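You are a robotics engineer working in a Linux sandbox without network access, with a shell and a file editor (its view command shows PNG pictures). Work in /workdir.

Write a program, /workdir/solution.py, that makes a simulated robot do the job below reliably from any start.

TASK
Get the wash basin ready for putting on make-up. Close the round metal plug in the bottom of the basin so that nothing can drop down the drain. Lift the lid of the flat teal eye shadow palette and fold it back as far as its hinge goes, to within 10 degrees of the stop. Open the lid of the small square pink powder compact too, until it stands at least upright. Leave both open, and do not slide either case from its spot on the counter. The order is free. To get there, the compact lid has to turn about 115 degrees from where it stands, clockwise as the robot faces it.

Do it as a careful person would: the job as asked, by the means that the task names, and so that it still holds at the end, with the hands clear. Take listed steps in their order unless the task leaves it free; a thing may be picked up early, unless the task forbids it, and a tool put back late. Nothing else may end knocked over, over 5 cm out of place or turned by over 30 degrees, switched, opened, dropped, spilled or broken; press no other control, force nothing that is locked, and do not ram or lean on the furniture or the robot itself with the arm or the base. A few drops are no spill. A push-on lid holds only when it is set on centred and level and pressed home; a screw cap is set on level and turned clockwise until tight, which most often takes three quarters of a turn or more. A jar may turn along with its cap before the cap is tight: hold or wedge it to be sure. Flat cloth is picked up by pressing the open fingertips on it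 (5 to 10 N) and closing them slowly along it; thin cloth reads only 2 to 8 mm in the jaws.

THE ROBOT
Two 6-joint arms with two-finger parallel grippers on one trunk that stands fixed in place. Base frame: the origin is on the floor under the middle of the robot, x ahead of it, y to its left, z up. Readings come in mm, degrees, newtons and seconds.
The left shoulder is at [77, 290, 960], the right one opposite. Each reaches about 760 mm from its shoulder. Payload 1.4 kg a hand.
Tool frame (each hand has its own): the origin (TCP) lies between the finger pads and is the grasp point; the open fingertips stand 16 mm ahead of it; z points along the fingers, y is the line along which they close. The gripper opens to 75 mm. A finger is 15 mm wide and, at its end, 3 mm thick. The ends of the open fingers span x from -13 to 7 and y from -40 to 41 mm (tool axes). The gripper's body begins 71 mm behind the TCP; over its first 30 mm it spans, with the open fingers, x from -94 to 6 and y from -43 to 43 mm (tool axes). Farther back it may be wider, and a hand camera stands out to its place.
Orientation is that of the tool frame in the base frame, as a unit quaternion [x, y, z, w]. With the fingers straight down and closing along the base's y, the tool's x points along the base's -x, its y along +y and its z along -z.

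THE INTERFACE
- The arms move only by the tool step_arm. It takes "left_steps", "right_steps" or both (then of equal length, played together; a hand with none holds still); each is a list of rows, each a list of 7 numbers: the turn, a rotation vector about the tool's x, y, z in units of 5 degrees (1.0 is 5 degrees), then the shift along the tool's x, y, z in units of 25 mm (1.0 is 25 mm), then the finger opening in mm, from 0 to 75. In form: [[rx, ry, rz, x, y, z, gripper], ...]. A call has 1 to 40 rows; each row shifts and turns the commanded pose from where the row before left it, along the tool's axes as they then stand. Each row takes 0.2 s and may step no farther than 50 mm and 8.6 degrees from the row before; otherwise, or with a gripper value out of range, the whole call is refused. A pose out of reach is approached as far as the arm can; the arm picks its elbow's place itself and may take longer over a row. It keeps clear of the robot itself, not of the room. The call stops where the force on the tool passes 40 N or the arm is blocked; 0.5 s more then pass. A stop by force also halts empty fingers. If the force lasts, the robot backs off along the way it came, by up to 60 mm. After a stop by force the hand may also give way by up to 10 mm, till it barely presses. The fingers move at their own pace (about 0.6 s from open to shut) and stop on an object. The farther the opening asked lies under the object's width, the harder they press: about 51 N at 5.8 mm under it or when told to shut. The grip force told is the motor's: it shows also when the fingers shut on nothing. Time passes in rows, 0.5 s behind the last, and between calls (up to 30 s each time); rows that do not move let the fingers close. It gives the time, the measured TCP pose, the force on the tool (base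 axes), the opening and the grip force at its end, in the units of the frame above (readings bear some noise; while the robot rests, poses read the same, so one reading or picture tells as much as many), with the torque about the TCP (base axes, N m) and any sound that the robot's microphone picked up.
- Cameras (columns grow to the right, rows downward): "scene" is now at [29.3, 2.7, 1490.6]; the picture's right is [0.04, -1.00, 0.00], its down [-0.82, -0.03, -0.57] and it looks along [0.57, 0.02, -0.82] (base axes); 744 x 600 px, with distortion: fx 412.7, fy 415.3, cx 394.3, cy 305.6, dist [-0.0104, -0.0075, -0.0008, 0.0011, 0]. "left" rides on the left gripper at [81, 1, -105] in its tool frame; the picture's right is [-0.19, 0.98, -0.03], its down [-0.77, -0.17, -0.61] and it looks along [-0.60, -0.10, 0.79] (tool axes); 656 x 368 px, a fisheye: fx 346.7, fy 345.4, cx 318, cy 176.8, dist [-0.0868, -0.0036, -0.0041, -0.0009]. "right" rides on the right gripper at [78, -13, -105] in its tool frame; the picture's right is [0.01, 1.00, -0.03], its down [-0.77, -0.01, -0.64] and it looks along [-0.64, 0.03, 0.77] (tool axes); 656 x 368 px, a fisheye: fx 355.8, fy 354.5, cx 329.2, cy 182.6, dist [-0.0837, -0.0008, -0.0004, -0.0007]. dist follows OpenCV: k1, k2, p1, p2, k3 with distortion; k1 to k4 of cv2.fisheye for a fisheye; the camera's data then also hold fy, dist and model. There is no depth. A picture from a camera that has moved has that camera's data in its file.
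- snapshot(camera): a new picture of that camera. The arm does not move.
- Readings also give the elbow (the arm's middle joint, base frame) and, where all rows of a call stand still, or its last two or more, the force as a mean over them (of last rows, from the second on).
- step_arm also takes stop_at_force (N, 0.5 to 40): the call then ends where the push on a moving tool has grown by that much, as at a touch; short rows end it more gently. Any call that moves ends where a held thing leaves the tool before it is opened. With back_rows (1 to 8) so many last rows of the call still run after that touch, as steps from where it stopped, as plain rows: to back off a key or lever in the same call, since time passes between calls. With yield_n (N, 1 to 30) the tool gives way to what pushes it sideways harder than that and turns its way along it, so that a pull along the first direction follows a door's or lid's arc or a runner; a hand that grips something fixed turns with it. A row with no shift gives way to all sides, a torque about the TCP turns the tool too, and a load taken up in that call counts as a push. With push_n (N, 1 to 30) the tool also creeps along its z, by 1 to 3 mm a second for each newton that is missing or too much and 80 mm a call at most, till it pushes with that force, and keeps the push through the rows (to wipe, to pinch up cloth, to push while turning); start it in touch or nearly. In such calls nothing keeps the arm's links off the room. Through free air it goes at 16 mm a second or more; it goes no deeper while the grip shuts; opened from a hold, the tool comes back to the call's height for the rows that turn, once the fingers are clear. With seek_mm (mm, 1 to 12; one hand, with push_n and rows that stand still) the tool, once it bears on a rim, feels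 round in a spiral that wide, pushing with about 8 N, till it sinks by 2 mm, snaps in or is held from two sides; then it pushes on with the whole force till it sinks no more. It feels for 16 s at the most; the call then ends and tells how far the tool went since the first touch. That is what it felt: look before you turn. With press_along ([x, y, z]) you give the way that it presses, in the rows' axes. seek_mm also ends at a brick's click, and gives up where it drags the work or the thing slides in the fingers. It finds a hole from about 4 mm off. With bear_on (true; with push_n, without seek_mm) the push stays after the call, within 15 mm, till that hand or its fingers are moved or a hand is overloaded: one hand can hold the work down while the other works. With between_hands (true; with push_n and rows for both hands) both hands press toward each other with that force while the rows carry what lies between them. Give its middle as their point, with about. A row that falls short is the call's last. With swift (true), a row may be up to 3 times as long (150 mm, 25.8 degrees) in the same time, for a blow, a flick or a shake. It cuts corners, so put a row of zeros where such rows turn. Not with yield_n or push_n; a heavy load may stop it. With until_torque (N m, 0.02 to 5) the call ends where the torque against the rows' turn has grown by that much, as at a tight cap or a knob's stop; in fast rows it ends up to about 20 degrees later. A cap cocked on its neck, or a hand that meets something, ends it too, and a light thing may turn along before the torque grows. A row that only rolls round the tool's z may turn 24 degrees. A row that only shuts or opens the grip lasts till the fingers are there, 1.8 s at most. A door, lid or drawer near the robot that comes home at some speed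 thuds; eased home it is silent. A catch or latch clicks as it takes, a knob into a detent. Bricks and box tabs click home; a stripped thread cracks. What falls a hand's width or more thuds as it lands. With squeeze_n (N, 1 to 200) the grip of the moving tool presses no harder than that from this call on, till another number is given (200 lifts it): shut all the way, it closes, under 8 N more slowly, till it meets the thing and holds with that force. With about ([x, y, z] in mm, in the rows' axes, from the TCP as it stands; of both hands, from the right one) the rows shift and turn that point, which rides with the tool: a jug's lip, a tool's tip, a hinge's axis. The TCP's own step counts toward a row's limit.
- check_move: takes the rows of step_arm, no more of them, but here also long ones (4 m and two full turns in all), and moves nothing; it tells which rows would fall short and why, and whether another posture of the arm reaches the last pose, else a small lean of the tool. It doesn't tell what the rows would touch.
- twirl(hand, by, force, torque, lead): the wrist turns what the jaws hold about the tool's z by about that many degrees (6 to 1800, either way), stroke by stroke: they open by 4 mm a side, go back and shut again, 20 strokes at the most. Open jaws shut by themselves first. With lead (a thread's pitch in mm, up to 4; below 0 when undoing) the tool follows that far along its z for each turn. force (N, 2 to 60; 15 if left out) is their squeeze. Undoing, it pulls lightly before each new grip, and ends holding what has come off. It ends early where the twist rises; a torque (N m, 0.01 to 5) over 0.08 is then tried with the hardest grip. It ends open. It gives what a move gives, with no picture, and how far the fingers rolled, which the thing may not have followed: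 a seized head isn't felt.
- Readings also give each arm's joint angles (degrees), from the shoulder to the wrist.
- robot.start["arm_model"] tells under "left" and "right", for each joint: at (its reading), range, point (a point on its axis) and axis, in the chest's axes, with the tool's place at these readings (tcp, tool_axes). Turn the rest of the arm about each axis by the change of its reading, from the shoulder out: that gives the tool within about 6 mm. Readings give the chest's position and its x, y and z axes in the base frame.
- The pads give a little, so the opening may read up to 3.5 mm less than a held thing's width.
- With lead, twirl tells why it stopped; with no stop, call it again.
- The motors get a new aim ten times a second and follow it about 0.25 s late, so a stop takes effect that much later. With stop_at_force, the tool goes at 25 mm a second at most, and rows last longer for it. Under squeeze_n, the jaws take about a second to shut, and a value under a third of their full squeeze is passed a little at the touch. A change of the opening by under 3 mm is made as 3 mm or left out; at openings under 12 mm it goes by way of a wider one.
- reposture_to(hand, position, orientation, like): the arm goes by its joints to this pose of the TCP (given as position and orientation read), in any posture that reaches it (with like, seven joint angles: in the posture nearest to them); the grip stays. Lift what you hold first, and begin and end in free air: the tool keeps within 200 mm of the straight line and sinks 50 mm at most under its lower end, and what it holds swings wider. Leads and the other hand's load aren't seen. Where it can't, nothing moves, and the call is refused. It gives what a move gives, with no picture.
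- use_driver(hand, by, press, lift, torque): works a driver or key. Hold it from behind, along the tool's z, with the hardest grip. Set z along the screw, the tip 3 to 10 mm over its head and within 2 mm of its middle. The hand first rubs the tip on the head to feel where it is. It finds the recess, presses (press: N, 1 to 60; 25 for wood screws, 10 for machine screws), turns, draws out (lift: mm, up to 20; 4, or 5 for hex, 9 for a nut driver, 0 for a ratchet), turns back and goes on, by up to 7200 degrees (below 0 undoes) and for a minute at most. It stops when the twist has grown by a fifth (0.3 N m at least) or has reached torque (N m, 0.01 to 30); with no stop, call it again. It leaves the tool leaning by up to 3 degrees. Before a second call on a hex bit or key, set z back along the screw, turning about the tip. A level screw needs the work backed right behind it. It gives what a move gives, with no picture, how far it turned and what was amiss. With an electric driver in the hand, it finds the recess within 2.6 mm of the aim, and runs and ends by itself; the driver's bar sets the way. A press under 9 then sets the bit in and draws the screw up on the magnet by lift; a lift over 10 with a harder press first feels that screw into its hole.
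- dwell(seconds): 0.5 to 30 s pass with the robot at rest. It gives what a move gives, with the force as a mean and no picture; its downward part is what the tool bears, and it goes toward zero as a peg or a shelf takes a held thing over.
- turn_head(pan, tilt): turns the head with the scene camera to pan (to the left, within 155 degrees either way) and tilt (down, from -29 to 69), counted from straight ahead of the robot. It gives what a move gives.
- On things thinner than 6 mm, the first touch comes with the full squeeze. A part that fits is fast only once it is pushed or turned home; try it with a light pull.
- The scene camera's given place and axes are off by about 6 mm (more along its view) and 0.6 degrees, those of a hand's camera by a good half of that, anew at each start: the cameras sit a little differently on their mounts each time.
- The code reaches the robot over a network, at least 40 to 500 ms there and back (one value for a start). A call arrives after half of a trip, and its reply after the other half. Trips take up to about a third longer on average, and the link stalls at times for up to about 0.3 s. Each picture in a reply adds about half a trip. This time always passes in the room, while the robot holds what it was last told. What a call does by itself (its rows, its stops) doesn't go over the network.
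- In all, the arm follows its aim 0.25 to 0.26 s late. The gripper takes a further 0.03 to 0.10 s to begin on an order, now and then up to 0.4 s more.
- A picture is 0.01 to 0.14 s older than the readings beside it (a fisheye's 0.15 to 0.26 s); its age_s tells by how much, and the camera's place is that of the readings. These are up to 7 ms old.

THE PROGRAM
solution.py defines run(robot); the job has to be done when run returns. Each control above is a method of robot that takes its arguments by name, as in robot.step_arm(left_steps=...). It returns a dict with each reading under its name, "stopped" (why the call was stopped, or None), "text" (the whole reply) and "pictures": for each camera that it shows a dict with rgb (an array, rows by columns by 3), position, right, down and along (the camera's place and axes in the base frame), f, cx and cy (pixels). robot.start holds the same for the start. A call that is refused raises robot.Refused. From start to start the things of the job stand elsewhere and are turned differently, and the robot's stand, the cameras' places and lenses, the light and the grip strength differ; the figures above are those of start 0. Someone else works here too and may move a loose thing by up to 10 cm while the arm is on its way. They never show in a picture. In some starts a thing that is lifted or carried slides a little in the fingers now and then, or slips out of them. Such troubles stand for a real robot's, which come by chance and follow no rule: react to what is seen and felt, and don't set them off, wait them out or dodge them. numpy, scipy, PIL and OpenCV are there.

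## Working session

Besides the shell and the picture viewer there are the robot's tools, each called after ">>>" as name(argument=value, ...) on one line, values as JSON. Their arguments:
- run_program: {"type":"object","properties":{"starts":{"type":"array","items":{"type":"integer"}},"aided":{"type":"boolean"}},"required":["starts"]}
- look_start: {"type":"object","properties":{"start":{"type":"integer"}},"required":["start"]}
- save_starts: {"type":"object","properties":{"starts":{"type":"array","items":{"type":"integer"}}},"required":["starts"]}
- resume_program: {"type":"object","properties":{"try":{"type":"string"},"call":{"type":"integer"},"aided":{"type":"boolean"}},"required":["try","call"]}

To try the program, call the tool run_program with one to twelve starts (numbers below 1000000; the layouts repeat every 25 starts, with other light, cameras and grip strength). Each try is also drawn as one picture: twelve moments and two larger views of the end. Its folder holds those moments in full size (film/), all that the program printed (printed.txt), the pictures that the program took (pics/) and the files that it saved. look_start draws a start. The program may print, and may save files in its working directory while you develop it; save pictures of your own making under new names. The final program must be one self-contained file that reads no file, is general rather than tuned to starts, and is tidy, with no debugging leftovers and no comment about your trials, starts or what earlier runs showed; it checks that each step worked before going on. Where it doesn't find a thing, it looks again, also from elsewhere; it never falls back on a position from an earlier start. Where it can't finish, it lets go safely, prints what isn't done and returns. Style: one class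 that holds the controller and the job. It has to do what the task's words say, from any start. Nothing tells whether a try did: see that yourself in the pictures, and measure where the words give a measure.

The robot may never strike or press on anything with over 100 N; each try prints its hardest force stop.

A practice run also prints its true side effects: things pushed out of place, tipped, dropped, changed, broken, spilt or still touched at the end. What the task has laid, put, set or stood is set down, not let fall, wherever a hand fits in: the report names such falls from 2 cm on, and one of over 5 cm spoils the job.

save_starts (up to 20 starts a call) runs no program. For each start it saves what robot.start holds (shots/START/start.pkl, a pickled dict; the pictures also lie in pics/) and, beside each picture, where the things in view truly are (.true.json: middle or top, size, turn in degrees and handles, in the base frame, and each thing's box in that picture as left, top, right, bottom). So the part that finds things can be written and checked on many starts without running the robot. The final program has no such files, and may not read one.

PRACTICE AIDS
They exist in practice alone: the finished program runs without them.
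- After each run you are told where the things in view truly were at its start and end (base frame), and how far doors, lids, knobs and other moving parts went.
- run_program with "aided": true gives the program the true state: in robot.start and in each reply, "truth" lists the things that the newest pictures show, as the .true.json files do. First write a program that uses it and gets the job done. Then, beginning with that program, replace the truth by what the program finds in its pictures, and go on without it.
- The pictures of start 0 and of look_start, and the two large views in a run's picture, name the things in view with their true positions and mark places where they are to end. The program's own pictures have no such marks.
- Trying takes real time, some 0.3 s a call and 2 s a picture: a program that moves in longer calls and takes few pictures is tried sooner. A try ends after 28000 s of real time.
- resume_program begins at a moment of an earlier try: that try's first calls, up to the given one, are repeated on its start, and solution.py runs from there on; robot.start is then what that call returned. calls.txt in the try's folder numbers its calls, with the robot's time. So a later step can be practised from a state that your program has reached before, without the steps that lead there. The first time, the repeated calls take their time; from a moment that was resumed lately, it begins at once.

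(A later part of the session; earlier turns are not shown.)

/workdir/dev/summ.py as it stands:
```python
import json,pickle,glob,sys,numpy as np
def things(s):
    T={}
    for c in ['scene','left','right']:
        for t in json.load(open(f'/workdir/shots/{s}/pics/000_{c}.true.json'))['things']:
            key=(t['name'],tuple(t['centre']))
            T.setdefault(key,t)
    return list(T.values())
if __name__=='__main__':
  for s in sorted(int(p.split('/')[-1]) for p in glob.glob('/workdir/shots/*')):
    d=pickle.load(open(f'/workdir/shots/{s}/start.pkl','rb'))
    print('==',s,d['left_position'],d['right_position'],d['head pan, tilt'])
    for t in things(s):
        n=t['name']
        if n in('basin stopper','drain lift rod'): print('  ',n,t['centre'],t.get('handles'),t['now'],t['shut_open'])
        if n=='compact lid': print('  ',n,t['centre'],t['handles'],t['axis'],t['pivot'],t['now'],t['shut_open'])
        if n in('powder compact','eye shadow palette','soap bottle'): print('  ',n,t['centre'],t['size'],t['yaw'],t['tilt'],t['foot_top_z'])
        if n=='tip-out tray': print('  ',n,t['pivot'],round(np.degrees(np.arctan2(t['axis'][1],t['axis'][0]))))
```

View /workdir/dev/m0.png

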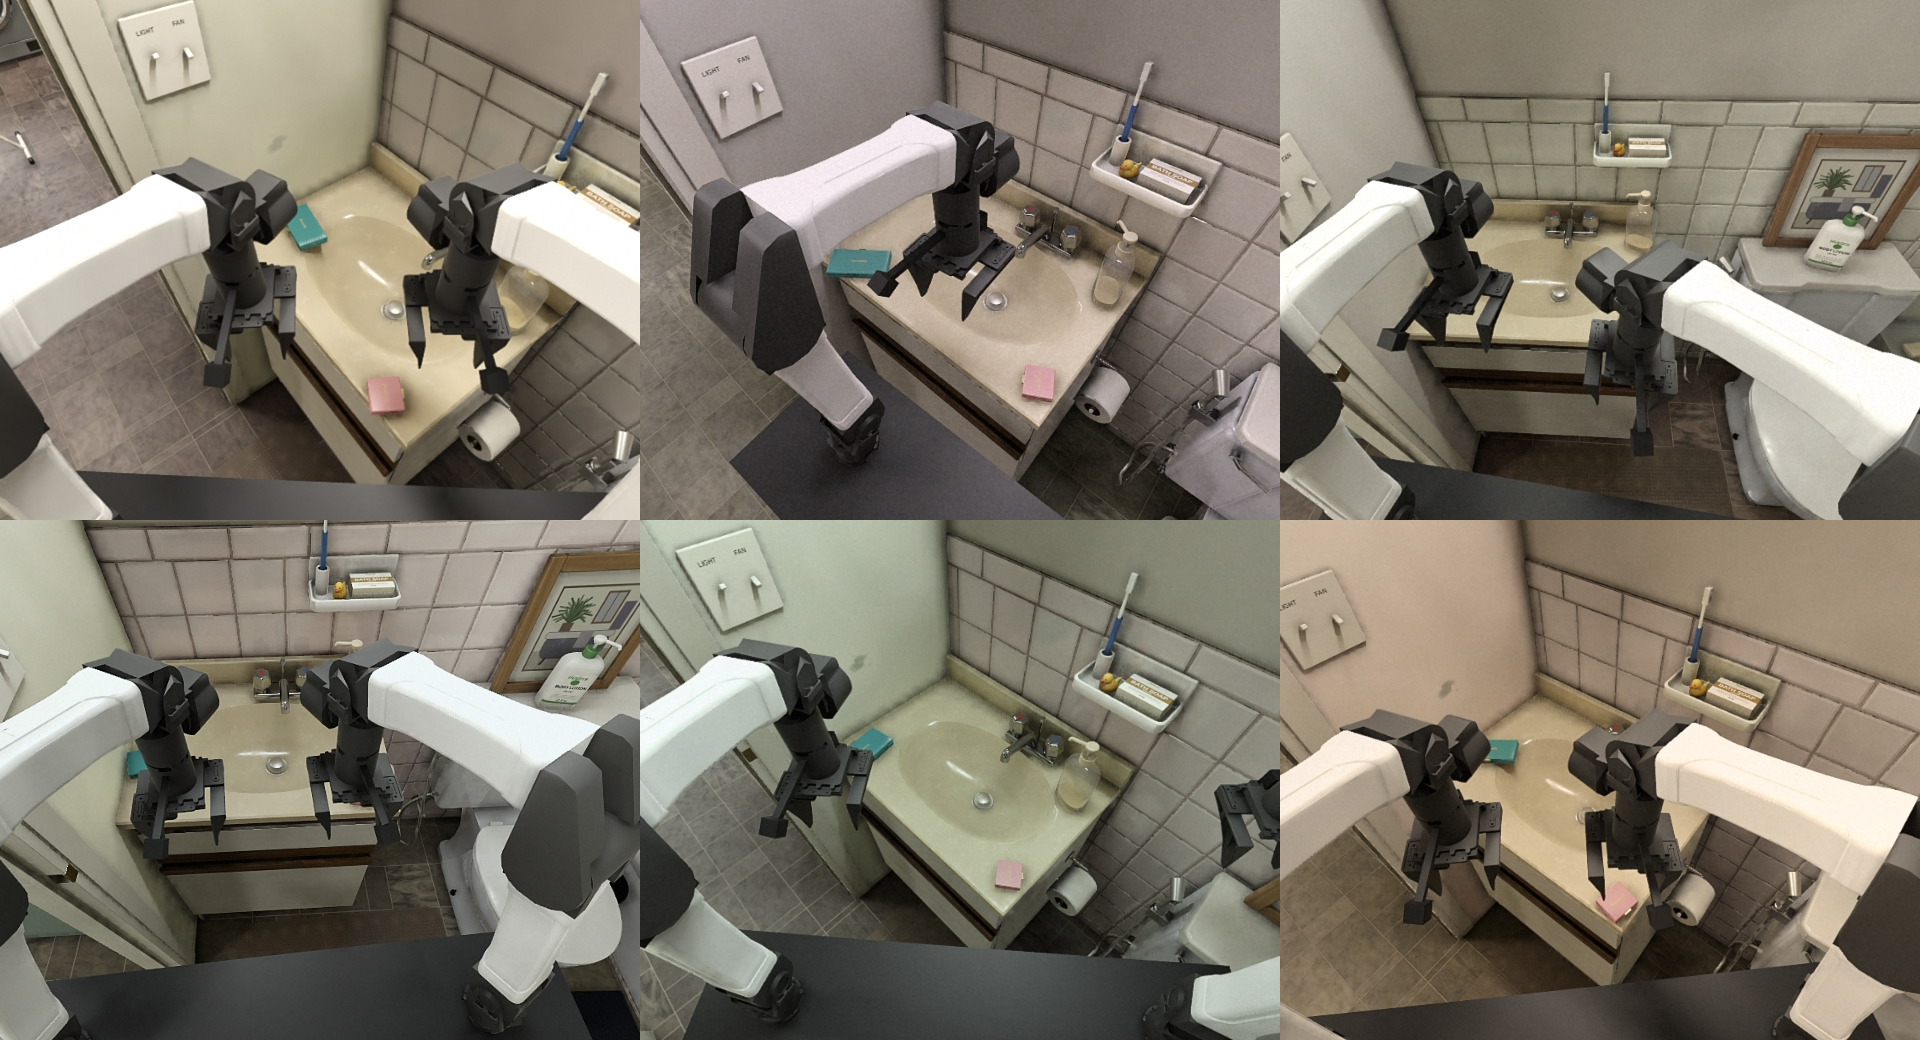

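View /workdir/dev/m1.png

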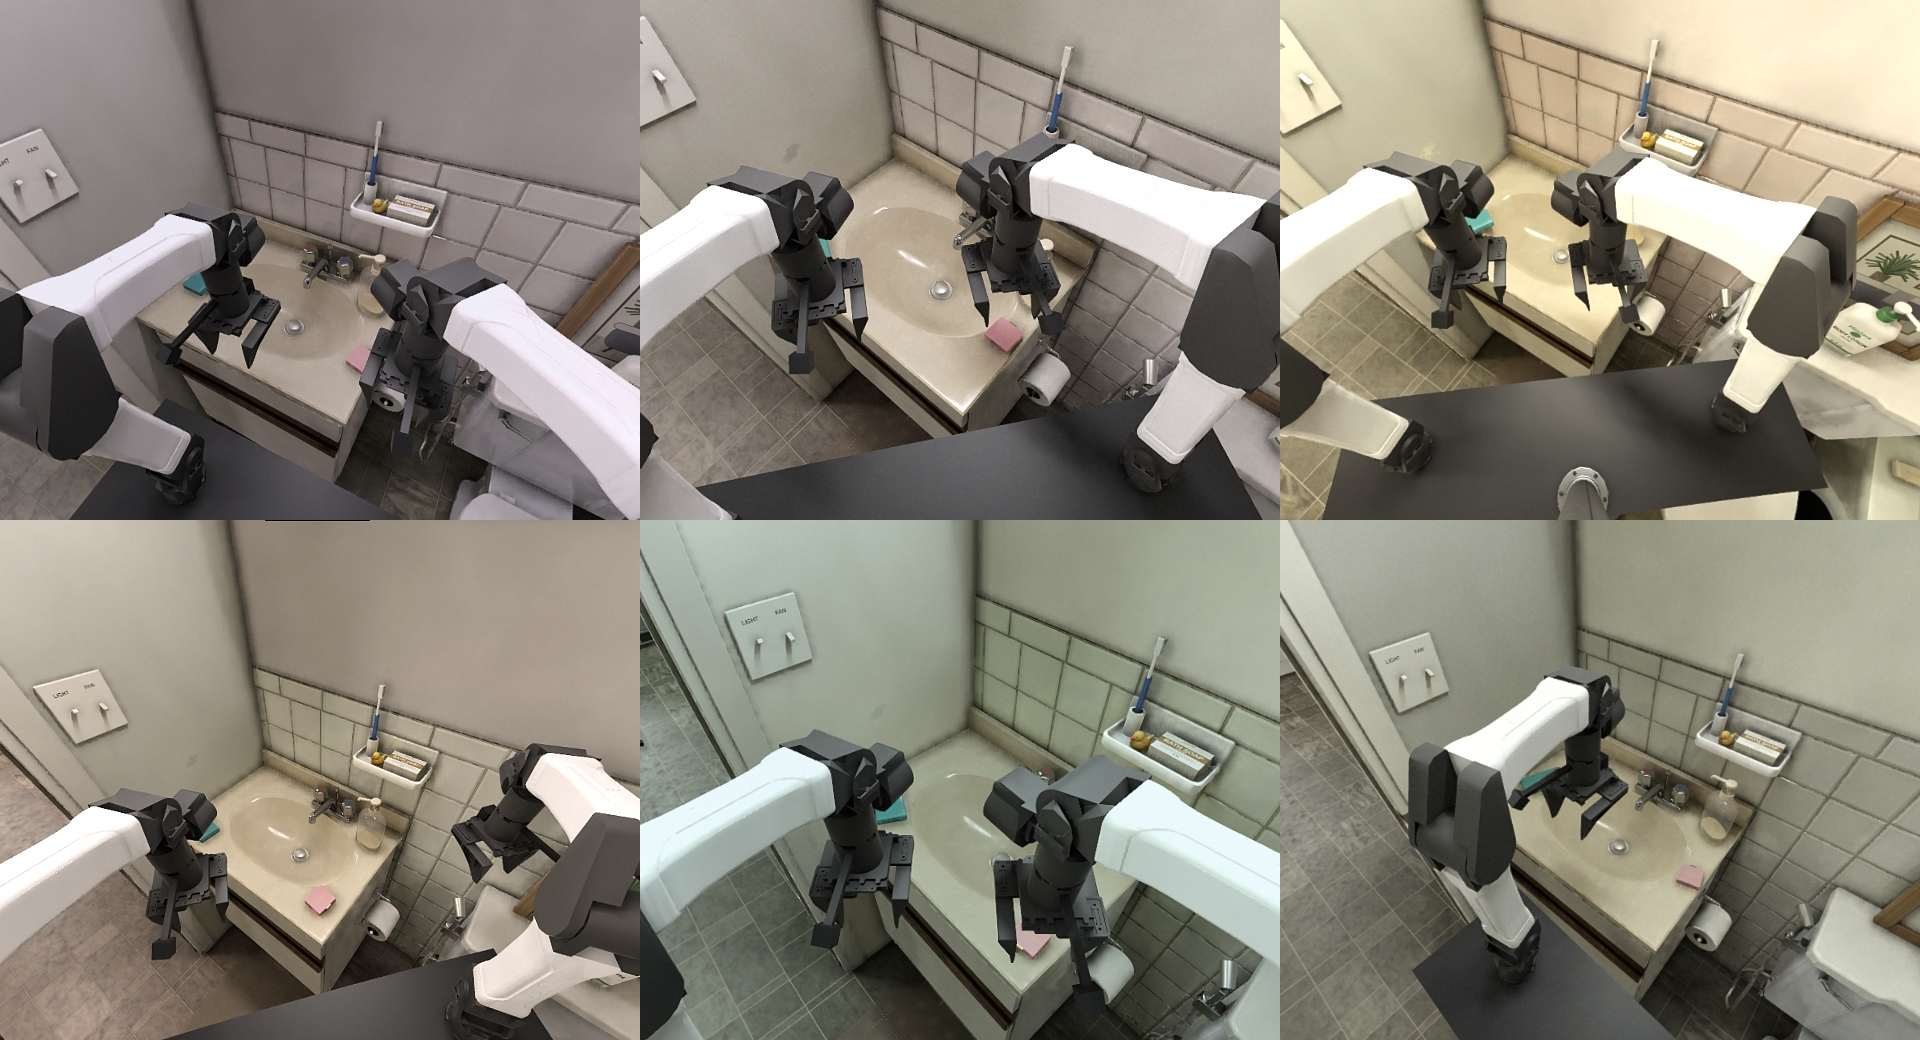

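```bash
cd /workdir; cat > dev/crop.py <<'E'
import pickle,cv2,numpy as np,json
tiles=[]
for s in range(25):
    d=pickle.load(open(f'shots/{s}/start.pkl','rb'))
    for c in ['left','right']:
        for t in json.load(open(f'shots/{s}/pics/000_{c}.true.json'))['things']:
            if t['name'] in('powder compact','eye shadow palette') and 'box' in t:
                l,tp,r,b=t['box']
                if min(r-l,b-tp)>75:
                    cx,cy=(l+r)//2,(tp+b)//2
                    im=cv2.getRectSubPix(d['pictures'][c]['rgb'][:,:,::-1].copy(),(140,140),(cx,cy))
                    im=cv2.resize(im,None,fx=2.2,fy=2.2,interpolation=cv2.INTER_CUBIC)
                    cv2.putText(im,f'{s}{c}',(5,20),0,.6,(0,0,255),2)
                    tiles.append(im)
print(len(tiles))
tiles=tiles[:24]
while len(tiles)%6: tiles.append(tiles[0]*0)
cv2.imwrite('dev/c.png',np.vstack([np.hstack(tiles[i:i+6]) for i in range(0,len(tiles),6)]))
E
python3 dev/crop.py
```

```text
1
```

View /workdir/dev/c.png

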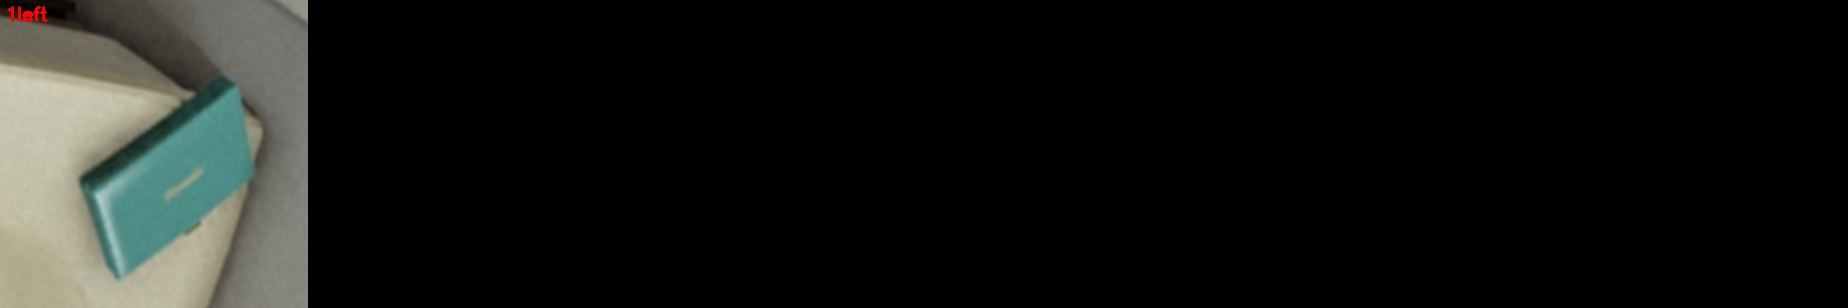

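```bash
cd /workdir; cat > dev/lay.py <<'E'
import sys; sys.path.insert(0,'dev')
from summ import *
import cv2
img=np.full((1300,1400,3),255,np.uint8)
def P(u,v): return (int(650-v*1.2),int(350-u*1.2))
for s in range(25):
    T=things(s); g=lambda n:[t for t in T if t['name']==n]
    st=np.array(g('basin stopper')[0]['centre']); tr=g('tip-out tray')[0]
    a=np.arctan2(tr['axis'][1],tr['axis'][0])+np.pi/2
    R=np.array([[np.cos(a),np.sin(a),0],[-np.sin(a),np.cos(a),0],[0,0,1]])
    f=lambda p:R@(np.array(p)-st)
    out=f'{s:2d} yaw {np.degrees(a):5.0f} L {f([60,300,0])[:2].round()} R {f([60,-300,0])[:2].round()} '
    for l in g('compact lid'):
        c=f(l['centre']);h=f(l['handles'][0]);d=h-c
        out+=f' | {c.round()} dir {np.degrees(np.arctan2(d[1],d[0])):5.0f}'
        n=d[:2]/np.linalg.norm(d[:2]);t=np.array([-n[1],n[0]])
        w,dp=(65,35) if c[1]>0 else (30,28)
        pts=np.array([P(*(c[:2]+i*w*t+j*dp*n)) for i,j in[(1,1),(1,-1),(-1,-1),(-1,1)]])
        cv2.polylines(img,[pts],True,(160,160,0) if c[1]>0 else (180,120,255),1)
        cv2.arrowedLine(img,P(*c[:2]),P(*h[:2]),(0,0,0),1);cv2.putText(img,str(s),P(*c[:2]),0,.4,(0,0,255))
    for b in g('soap bottle'):
        c=f(b['centre']);cv2.circle(img,P(*c[:2]),40,(0,200,200),1); out+=f' soap {c.round()}'
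    for sh,col in(([60,300,0],(255,0,0)),([60,-300,0],(0,160,0))):
        c=f(sh);cv2.circle(img,P(*c[:2]),4,col,-1);cv2.putText(img,str(s),P(*c[:2]),0,.4,col)
    print(out)
    if s in(0,1,3):
        for t in T: print('      ',t['name'],f(t['centre']).round(),t.get('size'))
cv2.circle(img,P(0,0),20,(0,0,0),2)
cv2.imwrite('dev/lay.png',img)
E
python3 dev/lay.py
```

```text
 0 yaw   -51 L [-661. -141.] R [-197. -521.]  | [-82. 252. 114.] dir   169 | [-203. -179.  114.] dir   -34 soap [ 104. -199.  175.]
       basin stopper [0. 0. 0.] None
       compact lid [-82. 252. 114.] None
       compact lid [-203. -179.  114.] None
       powder compact [-204. -178.  103.] [64.0, 59.0, 12.0]
       soap pump [ 102. -192.  272.] None
       soap bottle [ 104. -199.  175.] [82.0, 56.0, 154.0]
       small rubber duck [ 160. -153.  358.] [31.0, 38.0, 37.0]
       bath soap box [ 170. -220.  354.] [88.0, 56.0, 30.0]
       tip-out tray [-202.   39.  -36.] None
       cold basin tap [153. -83. 146.] None
       toothbrush [ 191. -117.  429.] [180.0, 11.0, 15.0]
       drain lift rod [170. -28. 169.] None
       hot basin tap [153.  27. 146.] None
 1 yaw    -3 L [-455.  -71.] R [-425. -670.]  | [-188.  251.  113.] dir    37 | [-168. -222.  113.] dir   119 soap [  96. -214.  175.]
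       basin stopper [0. 0. 0.] None
       compact lid [-188.  251.  113.] None
       compact lid [-168. -222.  113.] None
       flush lever [  -2. -601.  -16.] None
       body lotion pump [ 111. -765.  243.] None
       body lotion bottle [ 116. -760.  138.] [92.0, 50.0, 169.0]
       powder compact [-168. -222.  103.] [61.0, 56.0, 11.0]
       tank lid [ 113. -777.   37.] [190.0, 453.0, 33.0]
       sprayer trigger [  80. -508.  -16.] None
       framed picture [ 191. -768.  219.] [328.0, 20.0, 330.0]
       bidet sprayer [ 115. -498.  -36.] [60.0, 51.0, 157.0]
       tip-out tray [-202.   38.  -36.] None
       soap pump [ 101. -208.  272.] None
       eye shadow palette [-188.  251.  103.] [135.0, 72.0, 11.0]
       soap bottle [  96. -214.  175.] [82.0, 56.0, 154.0]
       small rubber duck [ 161. -153.  358.] [31.0, 38.0, 37.0]
 2 yaw     6 L [-620.  169.] R [-680. -428.]  | [-78. 252. 113.] dir   137 | [-192. -245.  113.] dir   -23
 3 yaw    -3 L [-647.  301.] R [-617. -298.]  | [-70. 273. 115.] dir  -169 | [-189. -194.  114.] dir   170
       basin stopper [0. 0. 0.] None
       compact lid [-70. 273. 115.] None
       compact lid [-189. -194.  114.] None
       powder compact [-188. -194.  104.] [63.0, 58.0, 12.0]
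       bathroom light switch [-272.  329.  503.] None
       fan switch [-220.  329.  493.] None
       tip-out tray [-202.   38.  -35.] None
       eye shadow palette [-69. 273. 105.] [131.0, 71.0, 11.0]
 4 yaw   -41 L [-595. -113.] R [-205. -569.]  | [-166.  263.  114.] dir    98 | [-162. -220.  112.] dir   -54 soap [  85. -195.  175.]
 5 yaw   -43 L [-638. -127.] R [-229. -566.]  | [-59. 265. 115.] dir  -145 | [-193. -227.  113.] dir  -102 soap [ 151. -212.  175.]
 6 yaw    -3 L [-469.  -66.] R [-439. -665.]  | [-32. 264. 114.] dir    85 | [ -82. -242.  113.] dir   -14 soap [  84. -195.  174.]
 7 yaw   -51 L [-595. -162.] R [-128. -539.]  | [-160.  245.  111.] dir   151 | [ -56. -227.  113.] dir    -1 soap [  56. -217.  174.]
 8 yaw   -39 L [-604. -101.] R [-227. -568.]  | [-81. 244. 113.] dir   -27 | [ -19. -233.  113.] dir   -91 soap [  97. -184.  174.]
 9 yaw   -51 L [-663. -185.] R [-199. -565.]  | [-168.  275.  113.] dir    -4 | [-145. -196.  113.] dir   -98 soap [  99. -195.  175.]
10 yaw   -47 L [-654. -151.] R [-218. -564.]  | [-141.  246.  112.] dir   153 | [-151. -208.  112.] dir  -176 soap [ 120. -163.  174.]
11 yaw     3 L [-440.  -87.] R [-470. -686.]  | [-27. 277. 113.] dir    69 | [ -34. -231.  112.] dir    14
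12 yaw   -39 L [-633. -119.] R [-256. -586.]  | [-139.  249.  113.] dir   -24 | [ -71. -221.  112.] dir  -122 soap [ 118. -200.  175.]
13 yaw   -47 L [-613. -153.] R [-176. -565.]  | [-149.  262.  113.] dir    91 | [-104. -217.  112.] dir  -176 soap [ 136. -198.  174.]
14 yaw   -43 L [-612. -150.] R [-200. -586.]  | [ -66. -225.  112.] dir   149 soap [ 119. -213.  174.]
15 yaw   -48 L [-690. -152.] R [-245. -555.]  | [-161.  272.  112.] dir   105 | [-164. -211.  113.] dir   -44 soap [ 103. -213.  174.]
16 yaw   -45 L [-619. -115.] R [-191. -536.]  | [-22. 278. 113.] dir    97 | [ -96. -226.  112.] dir   -57 soap [ 138. -183.  174.]
17 yaw     2 L [-432.  -78.] R [-450. -678.]  | [-117.  265.  112.] dir   150 | [-161. -190.  113.] dir   173 soap [ 142. -207.  174.]
18 yaw   -47 L [-572. -140.] R [-133. -549.]  | [-109. -224.  112.] dir  -145 soap [  87. -204.  175.]
19 yaw   -46 L [-609. -175.] R [-179. -593.]  | [-185.  268.  113.] dir   100 | [ -99. -221.  112.] dir    -1 soap [  93. -209.  174.]
20 yaw   -48 L [-612. -117.] R [-167. -520.]  | [-158.  268.  113.] dir   130 | [-167. -221.  111.] dir    85 soap [  95. -209.  174.]
21 yaw    -6 L [-487. -106.] R [-427. -703.]  | [-90. 254. 114.] dir    37 | [-183. -216.  112.] dir   -76 soap [ 122. -180.  175.]
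22 yaw    -2 L [-439.  -98.] R [-415. -697.]  | [-31. 280. 113.] dir   101 | [-108. -241.  113.] dir   148
23 yaw    -5 L [-659.  206.] R [-611. -392.]  | [-81. 241. 115.] dir  -158 | [  25. -245.  112.] dir  -103
24 yaw   -39 L [-646.  -96.] R [-269. -563.]  | [-28. 262. 114.] dir    55 | [-164. -198.  113.] dir   -44 soap [  90. -207.  174.]
```

View /workdir/dev/lay.png

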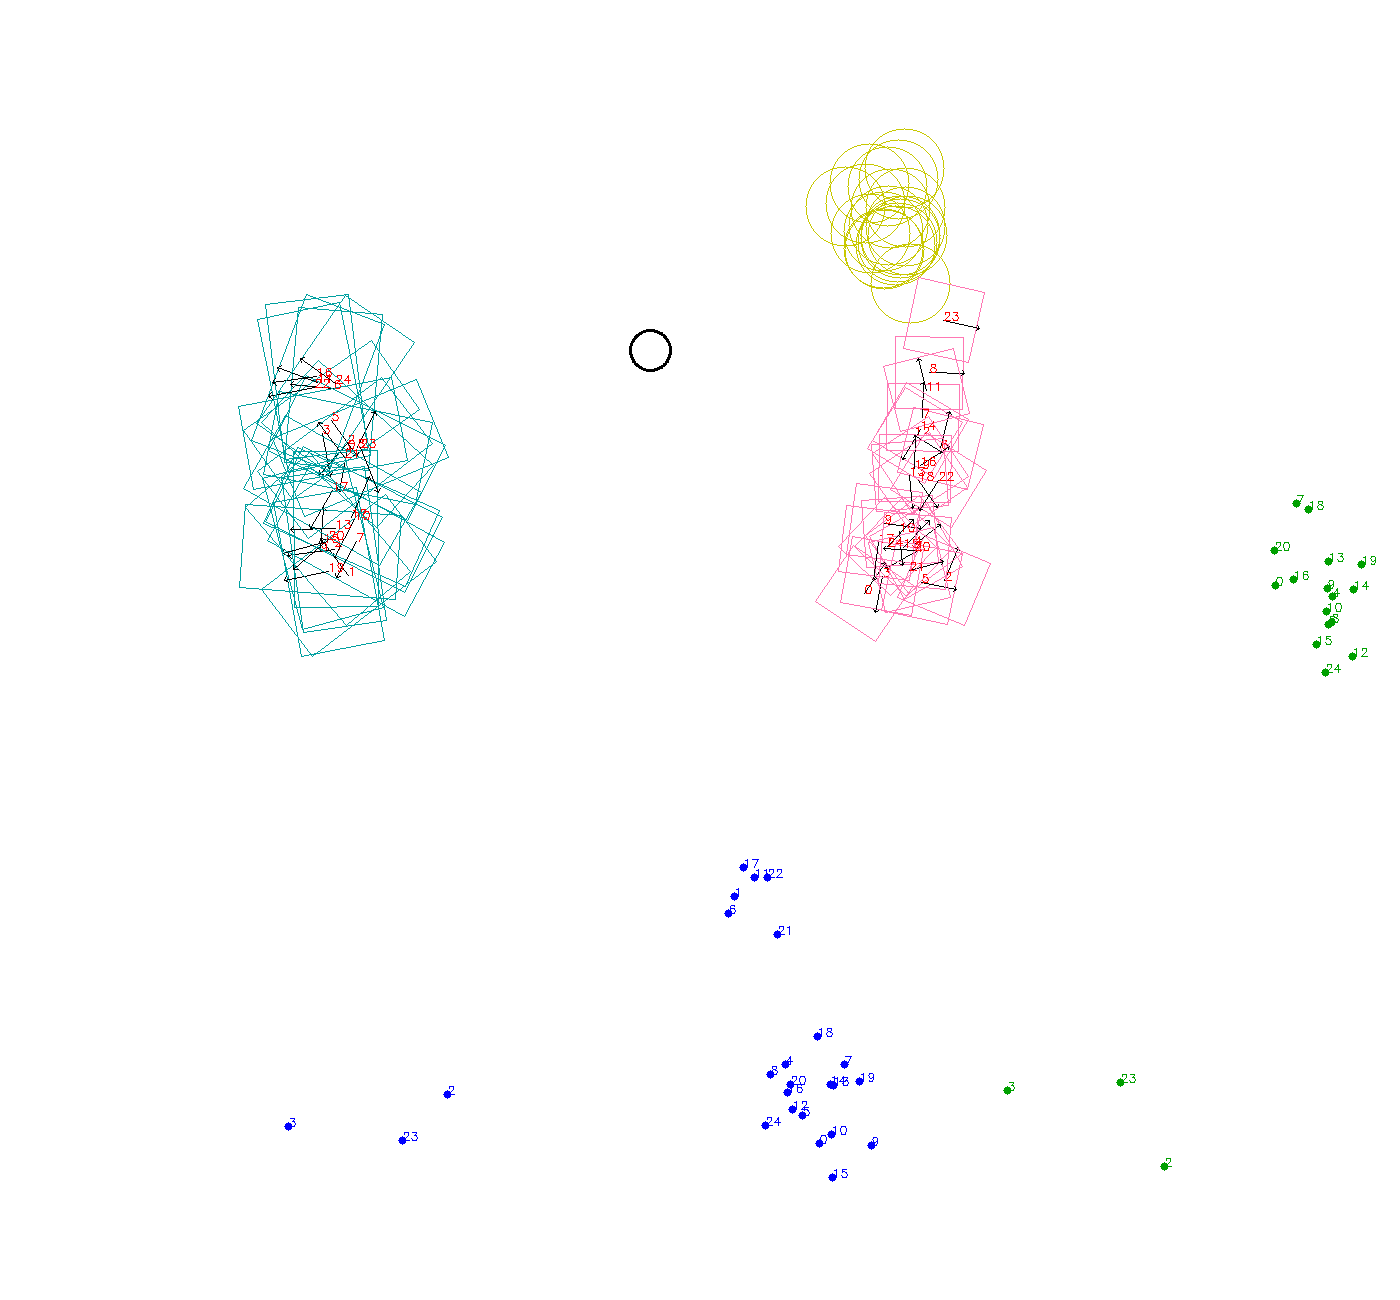

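```bash
cd /workdir; cat > dev/kin.py <<'E'
import pickle,numpy as np
from scipy.spatial.transform import Rotation as Rot
np.set_printoptions(precision=2,suppress=True,linewidth=160)
def fk(m,q):
    R=np.eye(3);t=np.zeros(3);pts=[];axs=[]
    for a,p,q0,qq in zip(m['axis'],m['point'],m['at'],q):
        a=np.array(a);p=np.array(p)
        pts.append(R@p+t);axs.append(R@a)
        if np.linalg.norm(a)>.5:
            r=Rot.from_rotvec(a/np.linalg.norm(a)*np.radians(qq-q0)).as_matrix()
            t=t+R@(p-r@p);R=R@r
    return R@np.array(m['tcp'])+t,R@np.array(m['tool_axes']).T,np.array(pts),np.array(axs)
if __name__=='__main__':
  for s in(0,1,7):
    d=pickle.load(open(f'shots/{s}/start.pkl','rb'))
    for h in('left','right'):
        m=d['arm_model'][h]
        p,R,pts,axs=fk(m,[0,0,0,90,0,90,0])
        print(s,h,p,R.ravel());print(np.hstack([pts,axs]))
  for s in range(25):
    d=pickle.load(open(f'shots/{s}/start.pkl','rb'))
    o=''
    for h in('left','right'):
        R=Rot.from_quat(d[h+'_orientation']).as_matrix();c=d['pictures'][h]
        o+=f"{R.T@(c['position']-d[h+'_position'])} {R.T@c['along']} {R.T@c['right']} {c['f']}|"
    print(s,o)
E
python3 dev/kin.py
```

```text
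0 left [565.36 300.03 279.95] [-0. -0.  1. -0.  1. -0. -1. -0. -0.]
[[ 60.   300.   -40.9    0.     0.    -1.  ]
 [ 80.03 299.98  -0.    -0.     1.     0.  ]
 [ 80.03 299.98  -0.     0.     0.     0.  ]
 [ 79.99 299.97 263.96  -0.     1.     0.  ]
 [325.03 299.99 323.99  -0.     1.     0.  ]
 [399.09 300.03 363.45   0.     0.     1.  ]
 [434.33 300.01 324.01  -1.     0.     0.  ]]
0 right [ 565.35 -299.99  279.99] [ 0.  0.  1. -0.  1. -0. -1. -0. -0.]
[[  60.   -300.    -40.9     0.      0.      1.  ]
 [  80.05 -299.99   -0.      0.      1.      0.  ]
 [  80.05 -299.99   -0.      0.      0.      0.  ]
 [  80.01 -299.95  264.      0.      1.      0.  ]
 [ 325.03 -300.01  323.98    0.      1.     -0.  ]
 [ 398.99 -300.06  363.47    0.     -0.     -1.  ]
 [ 434.33 -300.04  323.96    1.     -0.     -0.  ]]
1 left [565.32 300.   279.9 ] [-0.  0.  1.  0.  1. -0. -1.  0. -0.]
[[ 60.   300.   -40.9    0.     0.    -1.  ]
 [ 80.02 300.02   0.     0.     1.     0.  ]
 [ 80.02 300.02   0.     0.     0.     0.  ]
 [ 79.98 299.98 263.99   0.     1.    -0.  ]
 [325.03 299.96 323.99   0.     1.     0.  ]
 [399.04 299.96 363.5    0.    -0.     1.  ]
 [434.33 299.98 323.93  -1.     0.     0.  ]]
1 right [ 565.26 -299.97  279.97] [ 0. -0.  1.  0.  1.  0. -1.  0. -0.]
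[[  60.   -300.    -40.9     0.      0.      1.  ]
 [  80.   -299.93    0.     -0.      1.      0.  ]
 [  80.   -299.93    0.      0.      0.      0.  ]
 [  80.03 -299.95  263.99   -0.      1.      0.  ]
 [ 325.02 -299.97  323.96   -0.      1.      0.  ]
 [ 398.98 -299.94  363.43   -0.     -0.     -1.  ]
 [ 434.32 -299.99  323.96    1.      0.     -0.  ]]
7 left [565.26 299.97 280.04] [-0. -0.  1. -0.  1. -0. -1. -0.  0.]
[[ 60.   300.   -40.9    0.     0.    -1.  ]
 [ 80.03 299.96  -0.    -0.     1.     0.  ]
 [ 80.03 299.96  -0.     0.     0.     0.  ]
 [ 80.02 300.   263.97  -0.     1.     0.  ]
 [324.93 299.98 324.02  -0.     1.     0.  ]
 [399.   300.02 363.59  -0.    -0.     1.  ]
 [434.23 299.99 324.07  -1.     0.    -0.  ]]
7 right [ 565.33 -299.95  280.01] [-0. -0.  1. -0.  1.  0. -1. -0. -0.]
[[  60.   -300.    -40.9     0.      0.      1.  ]
 [  79.96 -299.97    0.     -0.      1.      0.  ]
 [  79.96 -299.97    0.      0.      0.      0.  ]
 [  79.96 -299.91  264.03   -0.      1.      0.  ]
 [ 324.98 -300.    324.02   -0.      1.     -0.  ]
 [ 399.01 -299.98  363.53    0.      0.     -1.  ]
 [ 434.28 -299.97  324.      1.      0.     -0.  ]]
0 [  81.28    0.43 -106.03] [-0.6  -0.1   0.79] [-0.19  0.98 -0.03] 346.7|[  79.03  -11.7  -104.74] [-0.64  0.03  0.77] [ 0.01  1.   -0.03] 355.8|
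1 [  78.74   11.29 -108.28] [-0.56 -0.01  0.83] [-0.06  1.   -0.03] 359.6|[  80.44   -5.56 -104.7 ] [-0.65  0.    0.76] [0.03 1.   0.03] 352.4|
2 [  87.44    7.33 -111.78] [-0.66 -0.06  0.75] [-0.13  0.99 -0.03] 352.2|[  87.42   -5.65 -109.28] [-0.61  0.04  0.79] [ 0.06  1.   -0.  ] 344.2|
3 [  82.06    9.96 -111.17] [-0.6  -0.04  0.8 ] [-0.17  0.98 -0.07] 360.2|[  86.15   -2.63 -105.67] [-0.68  0.    0.74] [0.07 1.   0.06] 345.9|
4 [  83.38    9.92 -110.25] [-0.62 -0.01  0.78] [-0.06  1.   -0.04] 365.5|[  85.36   -9.69 -104.81] [-0.57  0.09  0.82] [ 0.09  0.99 -0.05] 344.7|
5 [  84.99    9.49 -108.17] [-0.64 -0.09  0.76] [-0.1   0.99  0.03] 354.2|[  83.25   -1.38 -108.8 ] [-0.62  0.01  0.79] [0.03 1.   0.01] 325.5|
6 [  81.3    12.31 -107.08] [-0.63 -0.12  0.77] [-0.09  0.99  0.08] 352.3|[  88.35   -2.23 -110.15] [-0.66  0.11  0.74] [ 0.16  0.99 -0.  ] 352.4|
7 [  85.92    4.39 -107.74] [-0.61 -0.05  0.79] [-0.14  0.99 -0.05] 360.1|[  84.36   -3.   -110.38] [-0.59  0.08  0.8 ] [ 0.09  1.   -0.03] 358.9|
8 [  81.75    5.16 -106.58] [-0.6  0.   0.8] [-0.09  0.99 -0.07] 334.7|[  84.85   -0.65 -109.51] [-0.55  0.    0.83] [-0.02  1.   -0.01] 334.2|
9 [  81.07    5.28 -111.32] [-0.56 -0.04  0.83] [-0.02  1.    0.03] 345.1|[  84.78   -5.44 -110.35] [-0.54  0.07  0.84] [ 0.11  0.99 -0.01] 342.6|
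10 [  76.92    4.64 -106.34] [-0.65 -0.04  0.76] [-0.09  1.   -0.02] 344.5|[  80.76   -9.84 -109.58] [-0.62 -0.    0.78] [0.08 1.   0.06] 361.7|
11 [  87.38    5.39 -110.89] [-0.61 -0.08  0.79] [-0.14  0.99 -0.  ] 357.0|[  82.71  -11.18 -106.18] [-0.57 -0.01  0.82] [0.12 0.99 0.1 ] 361.7|
12 [  78.94    1.94 -109.39] [-0.57 -0.1   0.81] [-0.1   0.99  0.05] 337.9|[  82.98   -0.47 -105.83] [-0.65  0.    0.76] [-0.    1.   -0.01] 356.6|
13 [  80.74   11.03 -107.51] [-0.62  0.01  0.78] [-0.08  0.99 -0.07] 357.2|[  87.43   -9.59 -105.87] [-0.59  0.03  0.81] [0.07 1.   0.01] 331.3|
14 [  83.34    4.32 -110.44] [-0.59 -0.13  0.79] [-0.1   0.99  0.09] 369.3|[  83.88   -0.3  -107.14] [-0.55  0.11  0.83] [ 0.11  0.99 -0.06] 361.2|
15 [  77.88    9.12 -106.33] [-0.6  -0.11  0.79] [-0.17  0.98  0.  ] 341.3|[  83.39   -4.77 -105.39] [-0.67  0.05  0.74] [0.15 0.99 0.06] 337.5|
16 [  83.51    2.94 -109.64] [-0.57 -0.08  0.82] [-0.09  1.    0.03] 357.9|[  83.29   -0.67 -106.71] [-0.61  0.07  0.79] [0.14 0.99 0.02] 354.2|
17 [  84.56    7.41 -109.42] [-0.55 -0.06  0.83] [-0.02  1.    0.06] 358.4|[  80.32  -11.23 -109.06] [-0.56  0.1   0.82] [ 0.1   0.99 -0.05] 371.1|
18 [  83.31   12.1  -109.59] [-0.56 -0.02  0.83] [0.01 1.   0.03] 330.5|[  84.98   -2.17 -110.05] [-0.58  0.03  0.82] [0.13 0.99 0.06] 348.5|
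19 [  88.29    3.65 -109.51] [-0.59 -0.11  0.8 ] [-0.18  0.98  0.  ] 379.1|[  84.92  -11.18 -108.84] [-0.62  0.07  0.78] [ 0.03  1.   -0.06] 371.7|
20 [  85.12   11.03 -110.55] [-0.66 -0.03  0.75] [-0.07  1.   -0.01] 369.2|[  89.88   -2.22 -107.77] [-0.55  0.1   0.83] [ 0.14  0.99 -0.03] 365.2|
21 [  80.33    9.71 -107.58] [-0.67 -0.08  0.74] [-0.09  1.    0.03] 331.7|[  85.59   -6.38 -105.89] [-0.64  0.07  0.77] [ 0.07  1.   -0.04] 360.0|
22 [  85.47    3.19 -107.25] [-0.63 -0.12  0.77] [-0.2   0.98 -0.02] 348.5|[  85.08   -9.47 -105.78] [-0.56 -0.01  0.83] [0.03 1.   0.02] 367.3|
23 [  80.14    9.54 -110.24] [-0.66 -0.03  0.75] [-0.06  1.   -0.02] 356.8|[  87.99  -11.36 -108.51] [-0.54  0.08  0.84] [ 0.07  1.   -0.05] 347.5|
24 [  87.58    6.56 -108.01] [-0.61 -0.    0.8 ] [-0.05  1.   -0.04] 345.1|[  86.39   -8.79 -107.9 ] [-0.67  0.02  0.74] [0.11 0.99 0.07] 357.4|
```

```bash
cd /workdir; cat > dev/lib0.py <<'E'
import numpy as np, cv2, pickle
from scipy.spatial.transform import Rotation as Rot
np.set_printoptions(precision=1,suppress=True,linewidth=200)
def unit(v): v=np.asarray(v,float); return v/np.linalg.norm(v)
def rot(axis,deg): return Rot.from_rotvec(unit(axis)*np.radians(deg)).as_matrix()
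Z=np.array([0,0,1.])
def frame(z,x):
    z=unit(z);x=np.asarray(x,float);x=unit(x-z*(x@z));return np.column_stack([x,np.cross(z,x),z])
class B:
    def __init__(s,robot):
        s.r=robot;s.last=robot.start;s.truth={}
        s.cmd={h:s.pose(h) for h in('left','right')}
        s.grip={h:s.last[h+'_gripper_width'] for h in('left','right')}
        s.grip={h:min(75,max(0,g)) for h,g in s.grip.items()}
        s.n=0
        s.note(robot.start)
    def note(s,res):
        s.last={**s.last,**res};s.n+=1
        for t in res.get('truth',[]) or []:
            n=t['name']
            if n=='compact lid':
                n='plid' if np.linalg.norm(np.subtract(t['handles'][0],t['pivot']))>65 else 'clid'
            s.truth[n]=dict(t,n=s.n)
        return res
    def pose(s,h): return np.array(s.last[h+'_position']),Rot.from_quat(s.last[h+'_orientation']).as_matrix()
    def rows(s,h,way,g,mm=30,deg=7):
        p,R=s.cmd[h];out=[]
        for p1,R1 in way:
            rv=Rot.from_matrix(R.T@R1).as_rotvec()
            n=max(1,int(np.ceil(max(np.linalg.norm(p1-p)/mm,np.degrees(np.linalg.norm(rv))/deg))))
            d=(p1-p)/n
            for i in range(n):
                out.append([*(np.degrees(rv)/n/5),*(R.T@d/25),g]);R=R@Rot.from_rotvec(rv/n).as_matrix()
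            p=p1
        s.cmd[h]=(p,R);return [[float(x) for x in r] for r in out]
    def go(s,h,p=None,R=None,g=None,mm=30,deg=7,way=None,tag='',**k):
        if g is not None: s.grip[h]=g
        if way is None: way=[(s.cmd[h][0] if p is None else np.array(p,float),s.cmd[h][1] if R is None else R)]
        rows=s.rows(h,way,s.grip[h],mm,deg)
        for i in range(0,len(rows),40):
            res=s.note(s.r.step_arm(**{h+'_steps':rows[i:i+40]},**k))
            if res['stopped']: break
        s.show(h,tag,res)
        if res['stopped']: s.cmd[h]=s.pose(h)
        return res
    def show(s,h,tag,res):
        p,R=s.pose(h)
        print(s.n-1,tag,'t',res['time_s'],'p',p,'err',p-s.cmd[h][0],np.degrees(Rot.from_matrix(R@s.cmd[h][1].T).as_rotvec()),'F',res[h+'_contact_force'],'g',res[h+'_gripper_width'],'q',res[h+'_joint angles'],res['stopped'],list(res.get('pictures',{})))
    def snap(s,c):
        res=s.note(s.r.snapshot(camera=c));return res['pictures'][c]
    def lid(s,n):
        t=s.truth[n];c=np.array(t['centre']);a=unit(np.array(t['axis'])*[1,1,0]);return c,np.cross(Z,a),a,np.array(t['handles'][0]),np.array(t['pivot'])
    def tell(s,*names):
        for n in names:
            t=s.truth.get(n)
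            if t: print('     ',n,{k:t[k] for k in('n','centre','pivot','axis','now','yaw','tilt') if k in t})
E
cat > dev/e1.py <<'E'
def run(robot):
    b=B(robot);h='right'
    print(robot.start['truth'])
    c,n,a,hd,pv=b.lid('clid')
    print(c,n,a,hd,pv)
    R=frame(-Z,n)
    res=b.go(h,hd+n*10+Z*80,R)
    print(res['text']); print(res.keys())
    b.go(h);b.go(h)
    b.snap(h); print(b.last['text'])
    b.go(h,hd-n*20+Z*35,R);b.snap(h)
    R2=rot(a,-25)@R
    if R2[:,2]@n>0: R2=rot(a,25)@R
    b.go(h,hd-n*40+Z*35,R2);b.snap(h);b.snap('scene');b.snap('left')
    b.go(h,g=0);b.go(h);b.snap(h)
    b.go(h,hd+Z*80,R,g=75)
    R=frame(-Z,a)
    b.go(h,hd+Z*80,R)
    R2=frame(-Z-0.5*a,a)
    b.go(h,c-a*20+Z*35,R2);b.snap(h);b.snap('scene')
    b.go(h,c-a*20+n*28+Z*35,R2);b.snap(h)
    b.go(h,c+Z*120,frame(-Z,[-1,0,0]),g=0)
    st=np.array(b.truth['basin stopper']['centre'])
    R=frame([.4,.15,-1],[-1,-.35,0])
    b.go(h,st+Z*150-[60,20,0],R);b.snap(h)
    b.go(h,st+Z*50,R);b.snap(h);b.snap('scene')
    for i in range(8):
        b.go(h,b.cmd[h][0]-Z*6);b.snap(h);b.tell('basin stopper','drain lift rod')
    b.go(h,st+Z*150-[60,20,0],R);b.snap(h);b.tell('basin stopper','drain lift rod')
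E
cat dev/lib0.py dev/e1.py > solution.py
```

```text
(no output)
```

>>> run_program(starts=[0], aided=true)

```text
start 0: the program ran to its end; ended at 47 s after 44 calls; force stops 0; side effects: none; picture: runs/004_start0/film.png
truly, at the start (base frame, mm): basin stopper middle [588.0, -122.0, 700.0], slid to 14.0 (shut 0.0, open 14.0); compact lid middle [731.0, 101.0, 814.0], turned to -0.0 degrees (shut 0.0, open 115.0); compact lid middle [321.0, -78.0, 814.0], turned to -0.0 degrees (shut 0.0, open 115.0); powder compact middle [321.0, -77.0, 803.0], turned 6.0 degrees; soap pump middle [504.0, -322.0, 972.0], slid to -0.0 (shut 0.0, open 12.0); soap bottle middle [500.0, -328.0, 875.0], turned -155.0 degrees; small rubber duck middle [571.0, -343.0, 1058.0], turned -171.0 degrees; bath soap box middle [526.0, -393.0, 1054.0], turned -141.0 degrees; tip-out tray middle [490.0, 59.0, 664.0], turned to -0.0 degrees (shut 0.0, open 40.0); cold basin tap middle [621.0, -293.0, 846.0], turned to 0.0 degrees (shut 0.0, open 120.0); toothbrush middle [619.0, -344.0, 1129.0], turned -51.0 degrees; drain lift rod middle [674.0, -271.0, 869.0], slid to -0.0 (shut 0.0, open 20.0); hot basin tap middle [706.0, -223.0, 846.0], turned to 0.0 degrees (shut 0.0, open 120.0)
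truly, at the end (base frame, mm): basin stopper middle [588.0, -122.0, 694.0], slid to 8.3 (shut 0.0, open 14.0); compact lid middle [731.0, 101.0, 814.0], turned to -0.0 degrees (shut 0.0, open 115.0); compact lid middle [321.0, -78.0, 814.0], turned to -0.0 degrees (shut 0.0, open 115.0); cold basin tap middle [621.0, -293.0, 846.0], turned to 0.0 degrees (shut 0.0, open 120.0); soap bottle middle [500.0, -328.0, 875.0], turned -155.0 degrees; hot basin tap middle [706.0, -223.0, 846.0], turned to 0.0 degrees (shut 0.0, open 120.0); drain lift rod middle [674.0, -271.0, 877.0], slid to 8.1 (shut 0.0, open 20.0); powder compact middle [321.0, -77.0, 803.0], turned 6.0 degrees; soap pump middle [504.0, -322.0, 972.0], slid to -0.0 (shut 0.0, open 12.0); tip-out tray middle [490.0, 59.0, 664.0], turned to -0.0 degrees (shut 0.0, open 40.0); small rubber duck middle [571.0, -343.0, 1058.0], turned -171.0 degrees; eye shadow palette middle [731.0, 100.0, 805.0], turned -153.0 degrees; bath soap box middle [526.0, -393.0, 1054.0], turned -141.0 degrees; toothbrush middle [619.0, -344.0, 1129.0], turned -51.0 degrees; toilet roll middle [363.0, -352.0, 533.0], turned 129.0 degrees
truly, parts that move: basin stopper slides from 0 (shut) to 14 (open) mm: 14 at the start, 8.3 to 14 on the way, 8.3 at the end; compact lid turns from 0 (shut) to 115 (open) degrees: -0 at the start, -0 to -0 on the way, -0 at the end; compact lid turns from 0 (shut) to 115 (open) degrees: -0 at the start, -0 to -0 on the way, -0 at the end; soap pump slides from 0 (shut) to 12 (open) mm: -0 at the start, -0 to -0 on the way, -0 at the end; tip-out tray turns from 0 (shut) to 40 (open) degrees: -0 at the start, -0 to -0 on the way, -0 at the end; cold basin tap turns from 0 (shut) to 120 (open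) degrees: 0 at the start, 0 to 0 on the way, 0 at the end; drain lift rod slides from 0 (shut) to 20 (open) mm: -0 at the start, -0 to 8.1 on the way, 8.1 at the end; hot basin tap turns from 0 (shut) to 120 (open) degrees: 0 at the start, 0 to 0 on the way, 0 at the end
.0, 1.0], 'now': -0.0}
31  t 35.5 p [ 590.1 -118.3  742.1] err [ 2.1  3.7 10.1] [ 0.5 -0.6 -0.1] F [-0.6, 0.8, 1.1] g 0.0 q [18.6, 67.6, 0.0, 54.8, 33.6, 89.0, -0.2] None []
      basin stopper {'n': 33, 'centre': [588.0, -122.0, 700.0], 'axis': [0.0, 0.0, 1.0], 'now': 14.0}
      drain lift rod {'n': 33, 'centre': [674.0, -271.0, 869.0], 'axis': [0.0, 0.0, 1.0], 'now': -0.0}
33  t 37.1 p [ 588.9 -118.8  733.5] err [0.9 3.2 7.5] [ 0.4 -0.3  0. ] F [5.4, 1.7, -0.2] g 0.0 q [18.6, 68.6, 0.0, 54.8, 33.0, 89.0, -0.3] None []
      basin stopper {'n': 35, 'centre': [588.0, -122.0, 700.0], 'axis': [0.0, 0.0, 1.0], 'now': 14.0}
      drain lift rod {'n': 35, 'centre': [674.0, -271.0, 869.0], 'axis': [0.0, 0.0, 1.0], 'now': -0.0}
35  t 38.7 p [ 588.  -119.2  726.2] err [0.  2.8 6.2] [ 0.3 -0.1  0. ] F [-4.2, -1.6, 1.1] g 0.0 q [18.6, 69.4, 0.0, 54.8, 32.4, 89.0, -0.3] None []
      basin stopper {'n': 37, 'centre': [588.0, -122.0, 700.0], 'axis': [0.0, 0.0, 1.0], 'now': 14.0}
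      drain lift rod {'n': 37, 'centre': [674.0, -271.0, 869.0], 'axis': [0.0, 0.0, 1.0], 'now': -0.0}
37  t 40.2 p [ 589.4 -118.8  722.5] err [1.4 3.2 8.5] [ 0.5 -0.4  0.1] F [-2.2, 0.0, 2.5] g 0.0 q [18.6, 69.9, 0.0, 54.9, 31.5, 89.0, -0.3] None []
      basin stopper {'n': 39, 'centre': [588.0, -122.0, 700.0], 'axis': [0.0, 0.0, 1.0], 'now': 14.0}
      drain lift rod {'n': 39, 'centre': [674.0, -271.0, 869.0], 'axis': [0.0, 0.0, 1.0], 'now': 0.0}
39  t 41.8 p [ 590.9 -118.6  722.1] err [ 2.9  3.4 14.1] [ 0.6 -0.9  0.1] F [-2.4, -0.4, 3.2] g 0.0 q [18.6, 70.0, 0.0, 54.9, 31.1, 89.0, -0.4] None []
      basin stopper {'n': 41, 'centre': [588.0, -122.0, 699.0], 'axis': [0.0, 0.0, 1.0], 'now': 13.2}
      drain lift rod {'n': 41, 'centre': [674.0, -271.0, 870.0], 'axis': [0.0, 0.0, 1.0], 'now': 1.1}
41  t 43.3 p [ 590.9 -118.6  716.6] err [ 2.9  3.4 14.6] [ 0.6 -0.9  0.1] F [-6.0, -0.2, 3.9] g 0.0 q [18.6, 70.6, 0.0, 54.9, 30.3, 89.0, -0.4] None []
      basin stopper {'n': 43, 'centre': [588.0, -122.0, 695.0], 'axis': [0.0, 0.0, 1.0], 'now': 8.6}
      drain lift rod {'n': 43, 'centre': [674.0, -271.0, 877.0], 'axis': [0.0, 0.0, 1.0], 'now': 7.7}
43  t 45.9 p [ 528.9 -138.5  847.9] err [ 0.9  3.5 -2.1] [0.3 0.5 0.3] F [7.1, 2.3, -0.7] g 0.0 q [18.6, 43.0, 0.0, 76.1, 38.1, 88.7, -0.5] None []
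      basin stopper {'n': 45, 'centre': [588.0, -122.0, 694.0], 'axis': [0.0, 0.0, 1.0], 'now': 8.3}
      drain lift rod {'n': 45, 'centre': [674.0, -271.0, 877.0], 'axis': [0.0, 0.0, 1.0], 'now': 8.1}
```

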